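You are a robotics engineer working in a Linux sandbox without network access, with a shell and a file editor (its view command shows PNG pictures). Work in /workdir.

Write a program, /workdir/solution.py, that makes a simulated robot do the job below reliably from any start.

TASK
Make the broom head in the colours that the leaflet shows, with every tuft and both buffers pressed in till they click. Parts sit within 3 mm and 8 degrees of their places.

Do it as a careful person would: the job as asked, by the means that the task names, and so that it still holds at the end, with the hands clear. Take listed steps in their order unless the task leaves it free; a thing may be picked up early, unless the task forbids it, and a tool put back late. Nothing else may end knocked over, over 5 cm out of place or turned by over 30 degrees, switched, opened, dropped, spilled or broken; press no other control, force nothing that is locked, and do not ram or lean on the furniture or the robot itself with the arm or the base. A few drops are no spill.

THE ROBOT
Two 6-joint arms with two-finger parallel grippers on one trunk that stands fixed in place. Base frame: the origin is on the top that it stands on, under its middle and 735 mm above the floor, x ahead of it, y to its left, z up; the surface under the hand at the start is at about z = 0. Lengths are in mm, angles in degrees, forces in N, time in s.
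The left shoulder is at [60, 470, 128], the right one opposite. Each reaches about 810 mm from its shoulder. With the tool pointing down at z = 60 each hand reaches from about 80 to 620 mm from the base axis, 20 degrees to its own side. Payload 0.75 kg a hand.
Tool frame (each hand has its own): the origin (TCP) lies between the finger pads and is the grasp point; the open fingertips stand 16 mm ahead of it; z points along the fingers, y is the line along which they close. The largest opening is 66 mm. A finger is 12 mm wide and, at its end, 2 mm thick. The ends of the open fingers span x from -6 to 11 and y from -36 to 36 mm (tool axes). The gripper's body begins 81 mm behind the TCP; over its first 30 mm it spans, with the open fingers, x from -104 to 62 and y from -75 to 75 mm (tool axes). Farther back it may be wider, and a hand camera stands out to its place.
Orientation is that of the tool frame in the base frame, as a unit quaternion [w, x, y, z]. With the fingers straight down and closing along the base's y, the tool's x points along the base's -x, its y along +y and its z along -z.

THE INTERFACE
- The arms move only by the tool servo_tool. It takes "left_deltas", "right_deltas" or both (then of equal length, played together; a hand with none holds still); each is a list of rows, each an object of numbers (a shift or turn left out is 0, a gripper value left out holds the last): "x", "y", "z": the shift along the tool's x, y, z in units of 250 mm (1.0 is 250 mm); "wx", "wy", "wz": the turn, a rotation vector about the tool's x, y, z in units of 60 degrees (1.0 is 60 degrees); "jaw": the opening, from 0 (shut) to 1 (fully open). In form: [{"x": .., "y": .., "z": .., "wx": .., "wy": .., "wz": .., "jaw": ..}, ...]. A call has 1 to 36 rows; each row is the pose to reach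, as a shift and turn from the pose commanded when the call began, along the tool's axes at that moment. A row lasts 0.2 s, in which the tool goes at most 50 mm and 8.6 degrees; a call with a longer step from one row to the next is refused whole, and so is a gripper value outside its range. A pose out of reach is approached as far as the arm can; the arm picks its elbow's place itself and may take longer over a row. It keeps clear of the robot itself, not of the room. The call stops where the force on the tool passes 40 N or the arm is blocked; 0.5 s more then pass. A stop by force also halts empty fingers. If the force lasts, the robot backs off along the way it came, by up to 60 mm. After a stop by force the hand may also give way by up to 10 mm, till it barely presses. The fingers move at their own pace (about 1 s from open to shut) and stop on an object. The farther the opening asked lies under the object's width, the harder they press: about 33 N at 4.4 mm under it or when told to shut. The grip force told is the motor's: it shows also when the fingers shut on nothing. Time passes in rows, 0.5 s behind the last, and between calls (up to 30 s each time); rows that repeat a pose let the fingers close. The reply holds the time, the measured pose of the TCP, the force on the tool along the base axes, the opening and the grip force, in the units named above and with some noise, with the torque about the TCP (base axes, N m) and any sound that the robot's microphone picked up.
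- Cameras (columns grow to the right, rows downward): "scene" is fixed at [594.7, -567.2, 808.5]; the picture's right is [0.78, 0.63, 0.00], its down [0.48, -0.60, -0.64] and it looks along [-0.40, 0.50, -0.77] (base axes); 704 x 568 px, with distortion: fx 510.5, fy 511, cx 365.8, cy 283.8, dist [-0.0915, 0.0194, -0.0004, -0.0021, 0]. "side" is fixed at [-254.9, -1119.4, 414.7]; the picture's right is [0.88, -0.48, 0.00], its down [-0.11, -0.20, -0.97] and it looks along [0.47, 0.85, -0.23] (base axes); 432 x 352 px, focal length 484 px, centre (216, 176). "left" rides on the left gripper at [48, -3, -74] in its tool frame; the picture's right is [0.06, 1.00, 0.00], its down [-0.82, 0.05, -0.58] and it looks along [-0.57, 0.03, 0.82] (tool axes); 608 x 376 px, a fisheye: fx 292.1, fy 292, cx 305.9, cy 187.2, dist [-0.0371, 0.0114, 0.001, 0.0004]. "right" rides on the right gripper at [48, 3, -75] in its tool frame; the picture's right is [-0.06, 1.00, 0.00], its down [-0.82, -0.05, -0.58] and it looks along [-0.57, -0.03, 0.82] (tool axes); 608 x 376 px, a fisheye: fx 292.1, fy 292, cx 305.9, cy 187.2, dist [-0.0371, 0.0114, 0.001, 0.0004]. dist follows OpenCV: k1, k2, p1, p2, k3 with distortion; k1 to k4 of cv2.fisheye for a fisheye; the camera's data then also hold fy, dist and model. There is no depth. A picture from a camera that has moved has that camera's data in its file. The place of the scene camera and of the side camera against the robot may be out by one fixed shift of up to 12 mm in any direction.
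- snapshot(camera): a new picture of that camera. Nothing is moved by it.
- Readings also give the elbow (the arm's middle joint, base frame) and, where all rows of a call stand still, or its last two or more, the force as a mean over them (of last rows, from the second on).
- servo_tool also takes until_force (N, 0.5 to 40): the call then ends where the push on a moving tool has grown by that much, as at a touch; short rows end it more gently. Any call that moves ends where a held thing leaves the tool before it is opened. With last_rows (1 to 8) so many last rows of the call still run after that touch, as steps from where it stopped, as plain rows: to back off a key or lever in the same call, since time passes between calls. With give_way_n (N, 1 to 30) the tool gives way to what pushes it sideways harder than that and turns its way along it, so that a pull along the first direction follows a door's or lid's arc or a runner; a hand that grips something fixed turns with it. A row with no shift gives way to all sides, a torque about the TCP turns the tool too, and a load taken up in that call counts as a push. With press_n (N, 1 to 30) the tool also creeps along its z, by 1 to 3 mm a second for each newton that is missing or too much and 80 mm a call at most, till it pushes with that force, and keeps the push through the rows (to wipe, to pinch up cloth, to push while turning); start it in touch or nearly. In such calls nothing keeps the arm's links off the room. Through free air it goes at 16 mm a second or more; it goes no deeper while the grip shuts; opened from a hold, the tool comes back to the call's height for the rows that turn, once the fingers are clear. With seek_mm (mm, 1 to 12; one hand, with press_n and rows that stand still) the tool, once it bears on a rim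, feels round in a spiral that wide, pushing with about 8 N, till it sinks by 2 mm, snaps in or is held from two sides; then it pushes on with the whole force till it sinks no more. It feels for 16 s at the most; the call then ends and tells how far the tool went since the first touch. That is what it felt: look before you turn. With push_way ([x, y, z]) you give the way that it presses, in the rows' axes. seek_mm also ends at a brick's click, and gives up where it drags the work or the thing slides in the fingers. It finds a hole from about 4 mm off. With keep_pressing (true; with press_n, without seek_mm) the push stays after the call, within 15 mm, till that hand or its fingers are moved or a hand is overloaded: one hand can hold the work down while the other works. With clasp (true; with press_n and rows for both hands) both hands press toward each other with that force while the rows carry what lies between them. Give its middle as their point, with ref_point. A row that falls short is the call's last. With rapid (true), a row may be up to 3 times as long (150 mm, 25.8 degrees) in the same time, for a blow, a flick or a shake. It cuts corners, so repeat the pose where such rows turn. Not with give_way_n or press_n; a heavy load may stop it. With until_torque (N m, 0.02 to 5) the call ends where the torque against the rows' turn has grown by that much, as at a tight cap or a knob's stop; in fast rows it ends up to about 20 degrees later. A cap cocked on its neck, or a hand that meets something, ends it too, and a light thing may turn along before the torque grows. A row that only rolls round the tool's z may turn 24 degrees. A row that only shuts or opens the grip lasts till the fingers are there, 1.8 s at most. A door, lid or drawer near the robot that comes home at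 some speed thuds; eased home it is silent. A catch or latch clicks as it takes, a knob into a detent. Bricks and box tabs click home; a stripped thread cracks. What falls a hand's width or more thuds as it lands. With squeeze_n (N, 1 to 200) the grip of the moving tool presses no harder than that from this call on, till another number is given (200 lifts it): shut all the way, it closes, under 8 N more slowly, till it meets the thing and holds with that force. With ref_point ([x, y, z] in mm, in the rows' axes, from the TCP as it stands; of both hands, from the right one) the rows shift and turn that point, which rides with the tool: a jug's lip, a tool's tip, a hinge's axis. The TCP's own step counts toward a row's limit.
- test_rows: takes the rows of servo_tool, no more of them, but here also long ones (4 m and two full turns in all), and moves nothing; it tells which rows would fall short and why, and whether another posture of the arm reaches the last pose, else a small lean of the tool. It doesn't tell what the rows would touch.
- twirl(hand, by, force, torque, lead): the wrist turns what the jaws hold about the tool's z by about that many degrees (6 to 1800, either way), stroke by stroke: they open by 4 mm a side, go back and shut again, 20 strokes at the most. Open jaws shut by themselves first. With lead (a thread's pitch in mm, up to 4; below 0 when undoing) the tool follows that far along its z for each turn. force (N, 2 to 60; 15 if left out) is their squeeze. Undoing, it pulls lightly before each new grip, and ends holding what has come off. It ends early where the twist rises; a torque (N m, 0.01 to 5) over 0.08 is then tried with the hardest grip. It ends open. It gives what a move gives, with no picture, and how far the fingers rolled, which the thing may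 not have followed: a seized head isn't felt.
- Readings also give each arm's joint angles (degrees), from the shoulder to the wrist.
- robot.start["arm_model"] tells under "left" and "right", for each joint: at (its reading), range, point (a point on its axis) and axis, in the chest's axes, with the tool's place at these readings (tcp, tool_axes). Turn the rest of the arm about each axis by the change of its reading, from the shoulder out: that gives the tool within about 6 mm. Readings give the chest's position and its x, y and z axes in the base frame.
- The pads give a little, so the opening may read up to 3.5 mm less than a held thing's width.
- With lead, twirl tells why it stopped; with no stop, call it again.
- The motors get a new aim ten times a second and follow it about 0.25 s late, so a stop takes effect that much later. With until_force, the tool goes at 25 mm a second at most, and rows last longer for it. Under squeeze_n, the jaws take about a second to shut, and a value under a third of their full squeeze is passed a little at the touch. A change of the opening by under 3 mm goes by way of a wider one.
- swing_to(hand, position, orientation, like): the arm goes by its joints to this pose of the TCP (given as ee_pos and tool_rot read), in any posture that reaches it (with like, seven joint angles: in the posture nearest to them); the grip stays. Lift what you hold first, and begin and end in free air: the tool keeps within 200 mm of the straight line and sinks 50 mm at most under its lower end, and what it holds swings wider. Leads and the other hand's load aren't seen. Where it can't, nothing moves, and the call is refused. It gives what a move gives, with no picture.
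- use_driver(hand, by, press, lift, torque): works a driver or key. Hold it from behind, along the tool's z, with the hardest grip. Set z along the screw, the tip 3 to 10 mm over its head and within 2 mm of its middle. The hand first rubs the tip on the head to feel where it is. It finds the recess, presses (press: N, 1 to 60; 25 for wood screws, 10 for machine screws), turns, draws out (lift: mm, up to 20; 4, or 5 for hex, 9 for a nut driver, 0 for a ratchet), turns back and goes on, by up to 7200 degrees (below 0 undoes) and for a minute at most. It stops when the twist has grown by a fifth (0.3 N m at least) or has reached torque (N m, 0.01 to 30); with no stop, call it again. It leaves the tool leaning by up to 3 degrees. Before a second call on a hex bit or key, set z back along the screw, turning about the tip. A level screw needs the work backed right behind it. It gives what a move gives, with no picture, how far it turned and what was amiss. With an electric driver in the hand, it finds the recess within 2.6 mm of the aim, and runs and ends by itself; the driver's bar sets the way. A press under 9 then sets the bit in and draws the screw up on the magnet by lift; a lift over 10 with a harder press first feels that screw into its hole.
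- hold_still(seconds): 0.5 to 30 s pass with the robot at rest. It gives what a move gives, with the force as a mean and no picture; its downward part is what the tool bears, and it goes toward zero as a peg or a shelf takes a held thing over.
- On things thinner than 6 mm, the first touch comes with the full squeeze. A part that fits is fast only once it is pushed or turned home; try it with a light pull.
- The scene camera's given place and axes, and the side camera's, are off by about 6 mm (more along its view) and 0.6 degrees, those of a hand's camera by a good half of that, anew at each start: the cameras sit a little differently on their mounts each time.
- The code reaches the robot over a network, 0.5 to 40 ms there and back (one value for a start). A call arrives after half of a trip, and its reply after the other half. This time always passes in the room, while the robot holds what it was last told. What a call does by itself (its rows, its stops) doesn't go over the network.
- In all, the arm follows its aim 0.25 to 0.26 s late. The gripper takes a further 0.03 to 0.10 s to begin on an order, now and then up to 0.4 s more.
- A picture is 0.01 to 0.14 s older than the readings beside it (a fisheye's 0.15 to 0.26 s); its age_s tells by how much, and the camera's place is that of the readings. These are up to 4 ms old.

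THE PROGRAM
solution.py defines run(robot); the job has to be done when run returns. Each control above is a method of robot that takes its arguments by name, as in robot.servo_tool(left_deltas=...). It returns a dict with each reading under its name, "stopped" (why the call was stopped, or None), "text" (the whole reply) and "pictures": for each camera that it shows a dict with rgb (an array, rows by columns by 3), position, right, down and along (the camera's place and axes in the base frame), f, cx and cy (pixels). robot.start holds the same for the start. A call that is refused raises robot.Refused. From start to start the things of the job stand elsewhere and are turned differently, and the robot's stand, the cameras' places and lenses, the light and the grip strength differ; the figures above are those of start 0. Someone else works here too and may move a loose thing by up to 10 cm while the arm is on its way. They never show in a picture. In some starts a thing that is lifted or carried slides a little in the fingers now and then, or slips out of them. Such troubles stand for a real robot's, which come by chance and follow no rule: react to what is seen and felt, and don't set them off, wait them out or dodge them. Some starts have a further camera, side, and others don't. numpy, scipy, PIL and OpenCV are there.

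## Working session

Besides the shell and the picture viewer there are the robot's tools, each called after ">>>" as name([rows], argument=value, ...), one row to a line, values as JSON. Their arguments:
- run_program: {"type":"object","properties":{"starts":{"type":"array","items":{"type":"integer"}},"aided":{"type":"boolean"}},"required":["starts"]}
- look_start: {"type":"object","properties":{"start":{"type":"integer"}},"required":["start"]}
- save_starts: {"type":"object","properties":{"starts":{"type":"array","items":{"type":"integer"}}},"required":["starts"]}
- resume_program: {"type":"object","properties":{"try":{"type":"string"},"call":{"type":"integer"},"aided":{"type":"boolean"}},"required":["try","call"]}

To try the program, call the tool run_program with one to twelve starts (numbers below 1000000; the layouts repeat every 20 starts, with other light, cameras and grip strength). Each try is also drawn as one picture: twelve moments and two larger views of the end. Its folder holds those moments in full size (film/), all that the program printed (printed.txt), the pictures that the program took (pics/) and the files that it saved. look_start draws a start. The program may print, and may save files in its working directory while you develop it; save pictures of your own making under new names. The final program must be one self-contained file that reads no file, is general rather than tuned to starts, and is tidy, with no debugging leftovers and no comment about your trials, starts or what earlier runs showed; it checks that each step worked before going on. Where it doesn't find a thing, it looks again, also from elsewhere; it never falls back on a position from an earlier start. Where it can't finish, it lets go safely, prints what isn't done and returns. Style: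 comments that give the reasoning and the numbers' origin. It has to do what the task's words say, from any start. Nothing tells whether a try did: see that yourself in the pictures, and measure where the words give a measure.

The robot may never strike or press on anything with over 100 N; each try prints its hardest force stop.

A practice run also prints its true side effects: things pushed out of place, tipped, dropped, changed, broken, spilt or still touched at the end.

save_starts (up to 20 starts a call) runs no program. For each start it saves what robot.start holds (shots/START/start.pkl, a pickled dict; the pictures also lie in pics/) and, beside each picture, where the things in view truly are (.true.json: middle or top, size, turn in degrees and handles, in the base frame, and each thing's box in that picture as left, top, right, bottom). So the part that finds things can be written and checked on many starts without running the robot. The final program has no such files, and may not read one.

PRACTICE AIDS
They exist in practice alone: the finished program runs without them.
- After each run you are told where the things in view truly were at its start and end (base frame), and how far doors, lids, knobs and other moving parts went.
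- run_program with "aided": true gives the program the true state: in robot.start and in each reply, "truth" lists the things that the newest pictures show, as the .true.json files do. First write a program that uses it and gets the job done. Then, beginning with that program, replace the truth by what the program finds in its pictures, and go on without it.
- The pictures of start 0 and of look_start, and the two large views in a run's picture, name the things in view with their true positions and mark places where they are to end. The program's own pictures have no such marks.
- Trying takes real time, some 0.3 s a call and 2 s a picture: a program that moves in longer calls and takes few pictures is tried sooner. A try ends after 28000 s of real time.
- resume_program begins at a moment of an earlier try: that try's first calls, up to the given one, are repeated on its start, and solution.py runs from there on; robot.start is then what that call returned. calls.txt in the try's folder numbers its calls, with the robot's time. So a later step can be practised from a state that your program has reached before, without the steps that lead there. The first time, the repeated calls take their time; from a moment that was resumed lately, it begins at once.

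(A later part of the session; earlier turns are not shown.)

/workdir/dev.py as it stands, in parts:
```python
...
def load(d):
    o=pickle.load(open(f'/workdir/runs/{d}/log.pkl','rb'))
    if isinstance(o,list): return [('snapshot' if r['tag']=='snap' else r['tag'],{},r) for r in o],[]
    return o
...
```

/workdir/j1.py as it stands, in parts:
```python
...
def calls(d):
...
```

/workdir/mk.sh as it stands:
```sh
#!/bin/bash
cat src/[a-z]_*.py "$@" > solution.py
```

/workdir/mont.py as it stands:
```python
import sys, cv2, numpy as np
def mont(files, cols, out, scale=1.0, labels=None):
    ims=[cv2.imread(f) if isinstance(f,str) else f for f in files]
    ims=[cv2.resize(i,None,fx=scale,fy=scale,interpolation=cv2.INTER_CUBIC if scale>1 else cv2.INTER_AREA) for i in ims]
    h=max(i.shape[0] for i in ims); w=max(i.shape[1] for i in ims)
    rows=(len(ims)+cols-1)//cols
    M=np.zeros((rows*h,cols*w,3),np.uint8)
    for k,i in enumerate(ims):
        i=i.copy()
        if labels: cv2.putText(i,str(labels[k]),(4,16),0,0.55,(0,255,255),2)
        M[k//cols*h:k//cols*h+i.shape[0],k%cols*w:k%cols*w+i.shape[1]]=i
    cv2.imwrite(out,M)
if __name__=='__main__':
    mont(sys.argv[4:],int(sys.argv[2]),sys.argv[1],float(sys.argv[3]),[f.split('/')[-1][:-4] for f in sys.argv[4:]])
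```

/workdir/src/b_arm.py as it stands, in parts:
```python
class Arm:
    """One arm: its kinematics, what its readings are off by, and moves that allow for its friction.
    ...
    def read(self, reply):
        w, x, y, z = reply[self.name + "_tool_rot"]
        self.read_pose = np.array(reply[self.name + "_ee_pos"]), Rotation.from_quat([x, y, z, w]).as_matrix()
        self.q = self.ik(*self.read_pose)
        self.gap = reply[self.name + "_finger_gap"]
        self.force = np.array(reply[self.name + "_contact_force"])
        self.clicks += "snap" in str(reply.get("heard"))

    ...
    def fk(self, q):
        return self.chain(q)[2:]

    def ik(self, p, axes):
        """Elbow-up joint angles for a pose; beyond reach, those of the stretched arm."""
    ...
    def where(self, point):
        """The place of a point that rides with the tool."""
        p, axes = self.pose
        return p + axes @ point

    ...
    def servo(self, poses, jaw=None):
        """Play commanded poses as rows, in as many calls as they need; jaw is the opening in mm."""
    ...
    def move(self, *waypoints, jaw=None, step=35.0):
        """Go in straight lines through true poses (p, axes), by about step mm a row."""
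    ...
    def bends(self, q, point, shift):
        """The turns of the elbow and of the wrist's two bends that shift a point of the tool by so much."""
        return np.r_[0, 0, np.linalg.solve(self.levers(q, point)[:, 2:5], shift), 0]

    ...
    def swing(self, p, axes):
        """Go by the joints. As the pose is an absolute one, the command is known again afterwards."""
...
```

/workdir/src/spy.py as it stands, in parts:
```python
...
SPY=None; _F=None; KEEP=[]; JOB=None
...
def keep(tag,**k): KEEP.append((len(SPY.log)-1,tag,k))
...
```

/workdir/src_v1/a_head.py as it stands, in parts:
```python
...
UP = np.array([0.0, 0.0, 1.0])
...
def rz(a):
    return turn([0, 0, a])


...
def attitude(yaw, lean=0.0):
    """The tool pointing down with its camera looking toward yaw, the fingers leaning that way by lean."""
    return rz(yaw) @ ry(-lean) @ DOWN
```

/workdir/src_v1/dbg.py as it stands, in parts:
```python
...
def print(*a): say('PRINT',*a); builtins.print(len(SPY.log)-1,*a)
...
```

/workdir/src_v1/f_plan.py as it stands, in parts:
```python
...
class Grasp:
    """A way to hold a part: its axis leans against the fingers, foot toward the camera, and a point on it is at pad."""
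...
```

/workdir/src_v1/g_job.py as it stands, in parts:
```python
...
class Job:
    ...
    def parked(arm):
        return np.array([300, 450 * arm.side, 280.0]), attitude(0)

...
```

```bash
cd /workdir && cat > j7.py <<'E'
from dev import *
import j1
np.set_printoptions(precision=2,linewidth=220,floatmode='fixed',sign=' ')
D={}
for run in ['013_start0','013_start9','013_start14']:
    L,K=load(run)
    for c in j1.calls(run):
        if c['rows'] is not None and len(c['rows'])==1: D.setdefault((run,c['h']),[]).append(np.r_[c['c'],c['q'],c['c0'],c['q0']])
pickle.dump(D,open('/tmp/steps.pkl','wb'))
P=np.exp(np.linspace(np.log(.1),np.log(10),20000))
for j in (2,3,4):
    tot=0;tot2=0
    for k,d in D.items():
        d=np.array(d); c,q=d[:,j],d[:,6+j]; lag=c-q; lag=lag-lag.mean()
        tot=tot+np.abs(np.exp(2j*np.pi*c[None]/P[:,None])@lag)**2/(lag@lag)
        tot2=tot2+np.abs(np.exp(2j*np.pi*q[None]/P[:,None])@lag)**2/(lag@lag)
    for t in (tot,tot2):
        i=np.argsort(-t)[:4]; print('joint',j+1,P[i].round(4),t[i],'mean',t.mean())
d=np.concatenate([np.array(x) for x in D.values()]); lag=d[:,:6]-d[:,6:12]; dc=d[:,:6]-d[:,12:18]; dq=d[:,6:12]-d[:,18:]
print(np.corrcoef(np.c_[lag,].T)); print(lag.mean(0),lag.std(0)); print('dq1,2,6 nonzero',np.mean(np.abs(dq)>.15,0))
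for x,y in list(zip(dc,dq))[:60]: print(x,y)
E
python3 j7.py
```

```text
joint 3 [ 4.21  4.21  4.21  4.21] [ 15.65  15.65  15.65  15.65] mean 6.756486298166299
joint 3 [ 0.10  0.10  0.10  0.10] [ 31.15  30.74  30.31  28.90] mean 6.937933566900861
joint 4 [ 3.27  3.27  3.27  3.27] [ 69.48  69.48  69.48  69.48] mean 23.615858779762153
joint 4 [ 0.10  0.10  0.10  0.10] [ 123.48  122.16  120.86  116.81] mean 27.765614570773643
joint 5 [ 0.22  0.22  0.22  0.22] [ 14.50  14.48  14.48  14.43] mean 6.658880741086509
joint 5 [ 0.10  0.10  0.10  0.10] [ 15.44  15.38  15.26  15.10] mean 6.736339823389301
[[ 1.00 -0.03 -0.10 -0.19  0.06  0.29]
 [-0.03  1.00  0.01  0.16 -0.07 -0.18]
 [-0.10  0.01  1.00  0.02 -0.78  0.16]
 [-0.19  0.16  0.02  1.00 -0.05 -0.39]
 [ 0.06 -0.07 -0.78 -0.05  1.00  0.00]
 [ 0.29 -0.18  0.16 -0.39  0.00  1.00]]
[ 0.03 -0.67 -0.01 -0.04 -0.38  0.01] [ 0.21  0.38  0.23  0.26  0.22  0.18]
dq1,2,6 nonzero [ 0.01  0.05  0.88  0.23  0.92  0.08]
[-0.00  0.00  0.62 -0.60 -0.87 -0.00] [-0.10  0.30  0.60 -0.30 -0.80 -0.50]
[-0.00 -0.00  0.62  0.54 -0.85 -0.00] [ 0.00  0.00  0.70  0.10 -1.00  0.00]
[-0.00  0.00  0.61  0.03 -0.76 -0.00] [ 0.00  0.00  0.50  0.00 -0.60  0.00]
[ 0.00  0.00  0.46  0.04 -0.54  0.00] [ 0.00  0.00  0.50  0.00 -0.50  0.00]
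[ 0.00 -0.00  0.55  0.05 -0.70 -0.00] [ 0.00  0.00  0.40  0.10 -0.50  0.00]
[ 0.00 -0.00  0.43  0.03 -0.51  0.00] [ 0.00  0.10  0.20  0.00 -0.30  0.00]
[-0.00 -0.00  0.16  0.04 -0.21  0.00] [ 0.00  0.00  0.20  0.00 -0.30  0.00]
[ 0.00  0.00  0.25  0.00 -0.30  0.00] [ 0.00  0.00  0.40  0.10 -0.50  0.00]
[ 0.00  0.00  0.28  0.03 -0.36  0.00] [ 0.00  0.00  0.10  0.00 -0.20  0.00]
[ 0.00 -0.00  0.24  0.03 -0.28  0.00] [ 0.00  0.00  0.30  0.00 -0.20  0.00]
[ 0.00  0.00  0.20  0.04 -0.25 -0.00] [ 0.00  0.00  0.10  0.00 -0.10  0.00]
[ 0.00  0.00  0.24  0.07 -0.30  0.00] [ 0.00  0.00  0.90  0.40 -1.20  0.00]
[ 0.00  0.00  1.28 -0.25 -1.55  0.00] [ 0.00  0.20  0.80  0.00 -1.10 -0.30]
[-0.00 -0.00  0.58 -0.04 -0.74 -0.00] [ 0.00  0.10  0.20  0.00 -0.30  0.00]
[ 0.00 -0.00  0.30 -0.04 -0.38  0.00] [ 0.00  0.10  0.80  0.00 -0.90  0.00]
[ 0.00 -0.00  0.74  0.00 -0.92  0.00] [ 0.00  0.00  0.40  0.00 -0.60  0.00]
[ 0.00 -0.00  0.24  0.01 -0.29  0.00] [ 0.00  0.00  0.30  0.00 -0.20  0.00]
[-0.00 -0.00  0.31  0.34 -0.37 -0.00] [ 0.00  0.00  0.10  0.00 -0.30  0.00]
[ 0.00 -0.00  0.05  0.06 -0.06  0.00] [ 0.00  0.00  0.10 -0.10  0.00  0.00]
[ 0.00 -0.00  0.23  0.06 -0.27 -0.00] [ 0.00  0.00  0.30  0.20 -0.40  0.00]
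[ 0.00  0.00  0.18 -0.39 -0.22 -0.00] [ 0.00  0.00  0.30  0.00 -0.50  0.00]
[ 0.00 -0.00  0.34  0.06 -0.41  0.00] [ 0.00  0.00  0.10  0.00 -0.10  0.00]
[ 0.00 -0.00  0.15 -0.06 -0.19  0.00] [ 0.00  0.00  0.10  0.00 -0.20  0.00]
[ 0.00 -0.00  0.17 -0.07 -0.20  0.00] [ 0.00  0.00  0.20 -0.10 -0.20  0.00]
[ 0.00 -0.00  0.15 -0.06 -0.17  0.00] [ 0.00  0.00  0.30  0.00 -0.20  0.00]
[ 0.00 -0.00  0.15 -0.03 -0.20  0.00] [ 0.00  0.00  0.40 -0.60 -0.70  0.10]
[ 0.00 -0.00  0.22  0.48 -0.26  0.00] [ 0.10  0.10  0.10  0.10  0.00  0.00]
[ 0.00 -0.00  0.19 -0.02 -0.23  0.00] [ 0.00  0.00  0.00  0.00  0.00  0.00]
[ 0.00 -0.00  0.59 -0.18 -0.89 -0.00] [ 0.00  0.20  0.20  0.00 -0.40  0.10]
[ 0.00 -0.00  0.38 -0.12 -0.60  0.00] [ 0.00  0.00  0.50  0.00 -1.00  0.00]
[ 0.00  0.00  0.54 -0.19 -0.60  0.00] [ 0.00  0.00  0.50 -0.10 -0.60  0.00]
[ 0.00 -0.00  0.49 -0.10 -0.57 -0.00] [ 0.00  0.00  0.60 -0.70 -0.60  0.00]
[ 0.00  0.00  0.50  0.43 -0.67  0.00] [ 0.00  0.00  0.60  0.20 -0.80  0.00]
[ 0.00 -0.00  0.58 -0.05 -0.75  0.00] [ 0.00  0.00  0.60  0.10 -0.60  0.00]
[ 0.00  0.00  0.55 -0.27 -0.74  0.00] [ 0.00  0.00  0.80  0.00 -1.10  0.20]
[ 0.00 -0.00  0.82 -0.17 -1.04  0.00] [ 0.00  0.00  0.60 -0.10 -0.80  0.00]
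[ 0.00  0.00  0.55 -0.02 -0.73  0.00] [ 0.00  0.00  0.40 -0.10 -0.50  0.00]
[ 0.00 -0.00  0.39 -0.13 -0.50 -0.00] [ 0.00  0.00  0.70 -0.10 -1.00  0.00]
[ 0.00 -0.00  0.90  0.02 -1.00 -0.00] [ 0.00  0.00  0.50  0.00 -0.70  0.00]
[-0.00  0.00  0.44  0.03 -0.51 -0.00] [ 0.00  0.00  0.40  0.00 -0.50  0.10]
[ 0.00  0.00  0.53  0.01 -0.56 -0.00] [ 0.00  0.00  0.50  0.00 -0.50  0.00]
[ 0.00 -0.00  0.45 -0.01 -0.46  0.00] [ 0.00  0.00  0.40  0.00 -0.40  0.00]
[ 0.00  0.00  0.44 -0.14 -0.45 -0.00] [ 0.00 -0.10  0.40  0.00 -0.40  0.00]
[ 0.00 -0.00  0.42 -0.07 -0.44 -0.00] [ 0.00  0.00  0.50  0.00 -0.40  0.00]
[ 0.00  0.00  0.62 -0.07 -0.74 -0.00] [ 0.00  0.00  0.90 -0.30 -0.80  0.10]
[ 0.00 -0.00  0.76  0.32 -0.83 -0.00] [ 0.00  0.00  0.60  0.00 -0.80  0.10]
[ 0.00  0.00  0.74 -0.13 -0.77 -0.00] [ 0.00  0.00  0.50  0.00 -0.70  0.00]
[ 0.00 -0.00  0.31  0.07 -0.35 -0.00] [ 0.00  0.00  0.40  0.00 -0.30  0.10]
[ 0.00 -0.00  0.39 -0.09 -0.43 -0.00] [ 0.00  0.00  0.50  0.00 -0.50  0.00]
[-0.00  0.00  0.46  0.04 -0.49 -0.00] [ 0.00  0.00  0.20  0.00 -0.30  0.00]
[ 0.00 -0.00  0.47 -0.37 -0.85  0.00] [-0.20  0.20  0.20 -0.10 -0.40 -0.70]
[ 0.00 -0.00  0.27  0.59 -0.40  0.00] [ 0.00  0.00  0.60  0.10 -0.70  0.00]
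[ 0.00 -0.00  0.64  0.00 -0.86 -0.00] [ 0.00  0.00  0.50  0.00 -0.80  0.00]
[ 0.00 -0.00  0.54  0.16 -0.75  0.00] [-0.10  0.00  0.50  0.60 -0.70  0.00]
[ 0.00 -0.00  0.54 -0.51 -0.77 -0.00] [ 0.00  0.00  0.70 -0.60 -0.80  0.00]
[ 0.00  0.00  0.56  0.50 -0.78  0.00] [ 0.00  0.00  0.50  0.40 -0.60  0.00]
[-0.00 -0.00  0.57 -0.37 -0.77 -0.00] [ 0.00  0.00  0.60 -0.10 -0.90  0.00]
[ 0.00  0.00  0.57  0.04 -0.79 -0.00] [ 0.00  0.00  0.40  0.00 -0.70  0.00]
[ 0.00 -0.00  0.37  0.05 -0.53  0.00] [ 0.00  0.10  0.70 -0.20 -0.90  0.00]
[ 0.00  0.00  0.60  0.31 -0.83 -0.00] [ 0.00  0.00  0.50  0.00 -0.60  0.10]
```

```bash
cd /workdir && cat > x4.py <<'E'

def run(robot):
    a=Arm(robot,'left'); ax=attitude(-70,14); foot=Grasp('cream',14,(2.5,0,0),70).held.foot; p=np.array([250,60,130.])
    def J(): j=np.array(SPY.log[-1][2]['left_joint angles']); return np.array([-j[0],j[1]-78.8,j[3]-11.2,-j[4],j[5],-j[6]])
    E6=np.eye(6)[5]
    for var in range(6):
        a.swing(p+60*UP,ax); a.move((p+40*UP,ax),step=5); c=a.ik(*a.command); d=a.bends(c,foot,-1.3*UP)+[0,0,0,.06,0,0]; T=[]
        for k in range(24):
            c=c+d
            if var==0: a.servo([a.fk(c)])
            if var==1: a.servo([a.fk(c+E6*(-1)**k)])
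            if var==2: a.servo([a.fk(c+E6*4),a.fk(c)])
            if var==3:
                P,A=a.fk(c); x,y,z,w=Rotation.from_matrix(A).as_quat().tolist()
                a.read(robot.swing_to(hand='left',position=P.tolist(),orientation=[w,x,y,z])); a.command=P,A
            if var==4: a.servo([a.fk(c+E6*.05*(-1)**j) for j in range(5)]+[a.fk(c)])
            if var==5: a.servo([a.fk(c+E6*.3*k)])
            T.append(np.r_[a.ik(*a.command)-J(),SPY.t])
        keep('v',var=var,T=np.array(T))
E
./mk.sh x4.py src/spy.py
```

```text
(no output)
```

>>> run_program(starts=[0])

```text
start 0: the program ran to its end; ended at 147 s after 156 calls; force stops 0; side effects: none; picture: runs/014_start0/film.png
truly, at the start (base frame, mm): cream tuft middle [442.0, 222.0, 52.0], turned -105.0 degrees; cream tuft middle [431.0, 50.0, 52.0], turned -146.0 degrees; cream tuft middle [492.0, -181.0, 52.0], turned 169.0 degrees; cream tuft middle [389.0, 356.0, 52.0], turned -37.0 degrees; cream tuft middle [277.0, 340.0, 52.0], turned -142.0 degrees; cream tuft middle [489.0, 203.0, 52.0], turned -110.0 degrees; golden tuft middle [475.0, -134.0, 52.0], turned 113.0 degrees; golden tuft middle [426.0, -136.0, 52.0], turned 140.0 degrees; golden tuft middle [291.0, -349.0, 52.0], turned -60.0 degrees; golden tuft middle [508.0, -299.0, 52.0], turned -86.0 degrees; dark brown tuft middle [419.0, 3.0, 52.0], turned 23.0 degrees; dark brown tuft middle [422.0, -411.0, 52.0], turned 90.0 degrees; dark brown tuft middle [336.0, -424.0, 52.0], turned -122.0 degrees; dark brown tuft middle [322.0, 185.0, 52.0], turned -77.0 degrees; rubber buffer middle [288.0, 245.0, 20.0], turned -88.0 degrees; rubber buffer middle [316.0, -281.0, 20.0], turned 147.0 degrees
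truly, at the end (base frame, mm): cream tuft middle [442.0, 222.0, 52.0], turned -105.0 degrees; cream tuft middle [431.0, 50.0, 52.0], turned -146.0 degrees; cream tuft middle [492.0, -181.0, 52.0], turned 169.0 degrees; cream tuft middle [389.0, 356.0, 52.0], turned -37.0 degrees; cream tuft middle [277.0, 340.0, 52.0], turned -142.0 degrees; cream tuft middle [489.0, 203.0, 52.0], turned -110.0 degrees; golden tuft middle [475.0, -134.0, 52.0], turned 113.0 degrees; golden tuft middle [426.0, -136.0, 52.0], turned 140.0 degrees; golden tuft middle [291.0, -349.0, 52.0], turned -60.0 degrees; golden tuft middle [508.0, -299.0, 52.0], turned -86.0 degrees; dark brown tuft middle [419.0, 3.0, 52.0], turned 23.0 degrees; dark brown tuft middle [422.0, -411.0, 52.0], turned 90.0 degrees; dark brown tuft middle [336.0, -424.0, 52.0], turned -122.0 degrees; dark brown tuft middle [322.0, 185.0, 52.0], turned -77.0 degrees; rubber buffer middle [288.0, 245.0, 20.0], turned -88.0 degrees; rubber buffer middle [316.0, -281.0, 20.0], turned 147.0 degrees
```

```bash
cd /workdir && cat > j8.py <<'E'
from dev import *
import sys
np.set_printoptions(precision=2,linewidth=220,floatmode='fixed',sign=' ')
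L,K=load(sys.argv[1])
for i,t,k in K:
    T=k['T']; print('var',k['var'],'sd',T[4:,:6].std(0),'dt',np.diff(T[:,6]).mean())
    for j in (2,3,4): print('  ',T[:,j])
E
python3 j8.py $(ls runs | tail -1)
```

```text
var 0 sd [ 0.05  0.07  0.16  0.18  0.16  0.12] dt 0.7304347826086957
   [-0.06 -0.10 -0.14 -0.29 -0.43 -0.17 -0.31 -0.35 -0.20 -0.24 -0.18 -0.22 -0.06 -0.30 -0.35 -0.19  0.07  0.13 -0.31 -0.36 -0.40 -0.34 -0.18  0.08]
   [-0.03  0.03  0.18  0.24  0.30  0.35 -0.09 -0.03  0.03  0.08  0.14  0.20  0.25 -0.19 -0.23 -0.18 -0.12 -0.06 -0.00  0.15  0.21  0.27  0.32  0.08]
   [-0.43 -0.43 -0.33 -0.23 -0.13 -0.33 -0.13 -0.13 -0.33 -0.33 -0.43 -0.52 -0.52 -0.22 -0.22 -0.32 -0.52 -0.62 -0.22 -0.12 -0.12 -0.22 -0.32 -0.62]
var 1 sd [ 0.04  0.05  0.15  0.08  0.14  0.44] dt 0.7130434782608696
   [-0.16  0.00  0.06  0.12 -0.32 -0.26 -0.10 -0.04  0.01 -0.13 -0.37 -0.41 -0.15 -0.59 -0.33 -0.47 -0.21 -0.25 -0.09 -0.33 -0.17 -0.11 -0.26 -0.20]
   [-0.05  0.11 -0.23 -0.08  0.08  0.14 -0.01  0.05 -0.09 -0.03  0.02  0.08 -0.16 -0.01  0.05 -0.09 -0.03 -0.08 -0.02 -0.16 -0.01  0.05  0.11 -0.03]
   [-0.34 -0.45 -0.35 -0.56 -0.27 -0.08 -0.28 -0.39 -0.40 -0.40 -0.21 -0.12 -0.32  0.07 -0.24 -0.14 -0.45 -0.36 -0.47 -0.07 -0.28 -0.29 -0.19 -0.20]
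var 2 sd [ 0.05  0.08  0.13  0.10  0.10  0.19] dt 0.9173913043478261
   [-0.46 -0.30 -0.34 -0.29 -0.43 -0.37 -0.21 -0.15 -0.20 -0.34 -0.28 -0.42 -0.46 -0.30 -0.25 -0.09 -0.23 -0.27 -0.51 -0.56 -0.50 -0.54 -0.48 -0.32]
   [ 0.14 -0.10  0.16  0.01  0.07 -0.07  0.09  0.04 -0.10  0.06  0.01  0.07  0.13 -0.11 -0.16 -0.10 -0.04 -0.09 -0.03 -0.07 -0.21 -0.16  0.10 -0.04]
   [-0.03 -0.13 -0.13 -0.13 -0.13 -0.13 -0.23 -0.33 -0.13 -0.03 -0.23 -0.02 -0.02 -0.12 -0.12 -0.22 -0.12 -0.02 -0.02 -0.02 -0.02 -0.02  0.08 -0.02]
var 3 sd [ 0.05  0.04  0.13  0.18  0.14  0.00] dt 0.721739130434783
   [-0.06  0.00 -0.04  0.22  0.08 -0.06 -0.00  0.16 -0.09  0.07  0.03 -0.31 -0.15  0.01 -0.23 -0.17 -0.01  0.05 -0.19 -0.03  0.03  0.09  0.04  0.20]
   [-0.13 -0.07 -0.02  0.04  0.10  0.05  0.11  0.17  0.12  0.18  0.24  0.20  0.25  0.31  0.27  0.32  0.38  0.44  0.49  0.45  0.51 -0.13 -0.08 -0.02]
   [-0.44 -0.55 -0.55 -0.66 -0.67 -0.48 -0.58 -0.69 -0.40 -0.40 -0.61 -0.32 -0.32 -0.43 -0.34 -0.35 -0.55 -0.56 -0.27 -0.47 -0.48 -0.59 -0.69 -0.70]
var 4 sd [ 0.00  0.09  0.17  0.10  0.22  0.03] dt 1.7173913043478262
   [-0.06 -0.20 -0.14 -0.29 -0.03  0.03 -0.11 -0.55 -0.30 -0.04  0.02 -0.02 -0.06 -0.00  0.05  0.01 -0.43 -0.27 -0.21 -0.26 -0.20 -0.44 -0.28 -0.22]
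   [ 0.06  0.12 -0.03  0.03  0.09  0.15  0.20 -0.04  0.02  0.07  0.13 -0.11 -0.05  0.00  0.06  0.12 -0.12 -0.07  0.09  0.15  0.20 -0.04  0.02  0.08]
   [-0.53 -0.43 -0.33 -0.33 -0.53 -0.53 -0.53 -0.03 -0.33 -0.43 -0.53 -0.62 -0.52 -0.62 -0.62 -0.62 -0.12 -0.32 -0.32 -0.32 -0.42  0.08 -0.02 -0.22]
var 5 sd [ 0.00  0.04  0.14  0.11  0.20  0.20] dt 0.717391304347826
   [ 0.04 -0.20  0.06 -0.08 -0.02 -0.06 -0.20 -0.24 -0.28 -0.23 -0.17 -0.01 -0.05  0.01 -0.03 -0.07 -0.01 -0.55 -0.29 -0.13  0.03 -0.21 -0.16  0.00]
   [ 0.03 -0.12 -0.06 -0.00  0.05  0.11  0.17  0.13  0.18  0.24  0.30  0.35 -0.09 -0.03  0.03  0.08  0.14 -0.00 -0.05  0.01  0.07  0.12  0.08  0.04]
   [-0.64 -0.25 -0.55 -0.36 -0.37 -0.28 -0.18 -0.09 -0.10 -0.20 -0.41 -0.52 -0.42 -0.53 -0.44 -0.45 -0.65  0.14 -0.17 -0.37 -0.68 -0.19 -0.29 -0.40]
```

```bash
cd /workdir && cat > x4.py <<'E'

def run(robot):
  arms=[Arm(robot,'left'),Arm(robot,'right')]
  for a in arms: a.swing(*Job.parked(a))
  for a in arms:
    foot=Grasp('cream',14,(2.5,0,0),70).held.foot; p=np.array([250,60 if a.side>0 else 30,130.]); ax=attitude(-50 if a.side>0 else 90,14)
    E6=np.eye(6)[5]; E4=np.eye(6)[3]
    for var in range(7):
        a.swing(p+60*UP,ax); a.move((p+40*UP,ax),step=5); c=a.ik(*a.command); T=[]
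        for k in range(16):
            d=a.bends(c,foot,-2*UP); c=c+d+E4*.06*(1 if k<8 else -1)
            rows=[[c],[c+E6*4,c],[c+E6*2,c],[c+E6*2,c-E6*2,c],[c+E6*8,c],[c-d*2,c],[c-d+E6*4,c-d-E6*2,c]][var]
            a.servo([a.fk(x) for x in rows])
            P,A=a.command; T.append((a.where(foot)-P-A@foot)@rz(c[0]))
        keep('v',var=var,T=np.array(T))
    a.swing(*Job.parked(a))
E
./mk.sh x4.py src/spy.py
cat > j8.py <<'E'
from dev import *
import sys
np.set_printoptions(precision=2,linewidth=220,floatmode='fixed',sign=' ')
D={}
for run in sys.argv[1:]:
  L,K=load(run)
  for i,t,k in K: T=k['T'][2:]; D.setdefault(k['var'],[]).append(T-T.mean(0))
for v,T in D.items(): T=np.concatenate(T); print(v,T.std(0),np.abs(T).max(0))
E
```

```text
(no output)
```

>>> run_program(starts=[0,9])

```text
start 0: the program ran to its end; ended at 256 s after 256 calls; force stops 0; side effects: none; picture: runs/015_start0/film.png
truly, at the start (base frame, mm): cream tuft middle [442.0, 222.0, 52.0], turned -105.0 degrees; cream tuft middle [431.0, 50.0, 52.0], turned -146.0 degrees; cream tuft middle [492.0, -181.0, 52.0], turned 169.0 degrees; cream tuft middle [389.0, 356.0, 52.0], turned -37.0 degrees; cream tuft middle [277.0, 340.0, 52.0], turned -142.0 degrees; cream tuft middle [489.0, 203.0, 52.0], turned -110.0 degrees; golden tuft middle [475.0, -134.0, 52.0], turned 113.0 degrees; golden tuft middle [426.0, -136.0, 52.0], turned 140.0 degrees; golden tuft middle [291.0, -349.0, 52.0], turned -60.0 degrees; golden tuft middle [508.0, -299.0, 52.0], turned -86.0 degrees; dark brown tuft middle [419.0, 3.0, 52.0], turned 23.0 degrees; dark brown tuft middle [422.0, -411.0, 52.0], turned 90.0 degrees; dark brown tuft middle [336.0, -424.0, 52.0], turned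 -122.0 degrees; dark brown tuft middle [322.0, 185.0, 52.0], turned -77.0 degrees; rubber buffer middle [288.0, 245.0, 20.0], turned -88.0 degrees; rubber buffer middle [316.0, -281.0, 20.0], turned 147.0 degrees
truly, at the end (base frame, mm): cream tuft middle [442.0, 222.0, 52.0], turned -105.0 degrees; cream tuft middle [431.0, 50.0, 52.0], turned -146.0 degrees; cream tuft middle [492.0, -181.0, 52.0], turned 169.0 degrees; cream tuft middle [389.0, 356.0, 52.0], turned -37.0 degrees; cream tuft middle [277.0, 340.0, 52.0], turned -142.0 degrees; cream tuft middle [489.0, 203.0, 52.0], turned -110.0 degrees; golden tuft middle [475.0, -134.0, 52.0], turned 113.0 degrees; golden tuft middle [426.0, -136.0, 52.0], turned 140.0 degrees; golden tuft middle [291.0, -349.0, 52.0], turned -60.0 degrees; golden tuft middle [508.0, -299.0, 52.0], turned -86.0 degrees; dark brown tuft middle [419.0, 3.0, 52.0], turned 23.0 degrees; dark brown tuft middle [422.0, -411.0, 52.0], turned 90.0 degrees; dark brown tuft middle [336.0, -424.0, 52.0], turned -122.0 degrees; dark brown tuft middle [322.0, 185.0, 52.0], turned -77.0 degrees; rubber buffer middle [288.0, 245.0, 20.0], turned -88.0 degrees; rubber buffer middle [316.0, -281.0, 20.0], turned 147.0 degrees

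start 9: the program ran to its end; ended at 259 s after 256 calls; force stops 0; side effects: none; picture: runs/015_start9/film.png
truly, at the start (base frame, mm): cream tuft middle [452.0, 340.0, 52.0], turned -78.0 degrees; cream tuft middle [361.0, 122.0, 52.0], turned 134.0 degrees; cream tuft middle [228.0, -289.0, 52.0], turned 108.0 degrees; cream tuft middle [400.0, 395.0, 52.0], turned -144.0 degrees; cream tuft middle [391.0, 336.0, 52.0], turned -155.0 degrees; cream tuft middle [408.0, -68.0, 52.0], turned -6.0 degrees; golden tuft middle [279.0, 15.0, 52.0], turned -84.0 degrees; golden tuft middle [276.0, -153.0, 52.0], turned 132.0 degrees; golden tuft middle [424.0, -225.0, 52.0], turned 25.0 degrees; golden tuft middle [223.0, -220.0, 52.0], turned -64.0 degrees; dark brown tuft middle [415.0, 151.0, 52.0], turned 148.0 degrees; dark brown tuft middle [278.0, -268.0, 52.0], turned 126.0 degrees; dark brown tuft middle [418.0, -176.0, 52.0], turned -169.0 degrees; dark brown tuft middle [434.0, 77.0, 52.0], turned 123.0 degrees; rubber buffer middle [342.0, 16.0, 20.0], turned 40.0 degrees; rubber buffer middle [429.0, 19.0, 20.0], turned -80.0 degrees
truly, at the end (base frame, mm): cream tuft middle [452.0, 340.0, 52.0], turned -78.0 degrees; cream tuft middle [361.0, 122.0, 52.0], turned 134.0 degrees; cream tuft middle [228.0, -289.0, 52.0], turned 108.0 degrees; cream tuft middle [400.0, 395.0, 52.0], turned -144.0 degrees; cream tuft middle [391.0, 336.0, 52.0], turned -155.0 degrees; cream tuft middle [408.0, -68.0, 52.0], turned -6.0 degrees; golden tuft middle [279.0, 15.0, 52.0], turned -84.0 degrees; golden tuft middle [276.0, -153.0, 52.0], turned 132.0 degrees; golden tuft middle [424.0, -225.0, 52.0], turned 25.0 degrees; golden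 tuft middle [223.0, -220.0, 52.0], turned -64.0 degrees; dark brown tuft middle [415.0, 151.0, 52.0], turned 148.0 degrees; dark brown tuft middle [278.0, -268.0, 52.0], turned 126.0 degrees; dark brown tuft middle [418.0, -176.0, 52.0], turned -169.0 degrees; dark brown tuft middle [434.0, 77.0, 52.0], turned 123.0 degrees; rubber buffer middle [342.0, 16.0, 20.0], turned 40.0 degrees; rubber buffer middle [429.0, 19.0, 20.0], turned -80.0 degrees
```

```bash
cd /workdir && python3 j8.py $(ls runs | tail -2)
```

```text
0 [ 0.41  0.84  0.73] [ 1.02  2.13  1.77]
1 [ 0.61  0.40  0.85] [ 2.38  1.15  1.99]
2 [ 0.58  0.34  0.61] [ 2.45  0.84  2.42]
3 [ 0.52  0.39  0.96] [ 1.37  0.89  2.67]
4 [ 0.45  0.40  0.59] [ 1.20  1.20  1.31]
5 [ 0.39  0.64  1.47] [ 0.97  1.50  3.46]
6 [ 0.47  0.35  0.95] [ 1.31  0.84  2.43]
```

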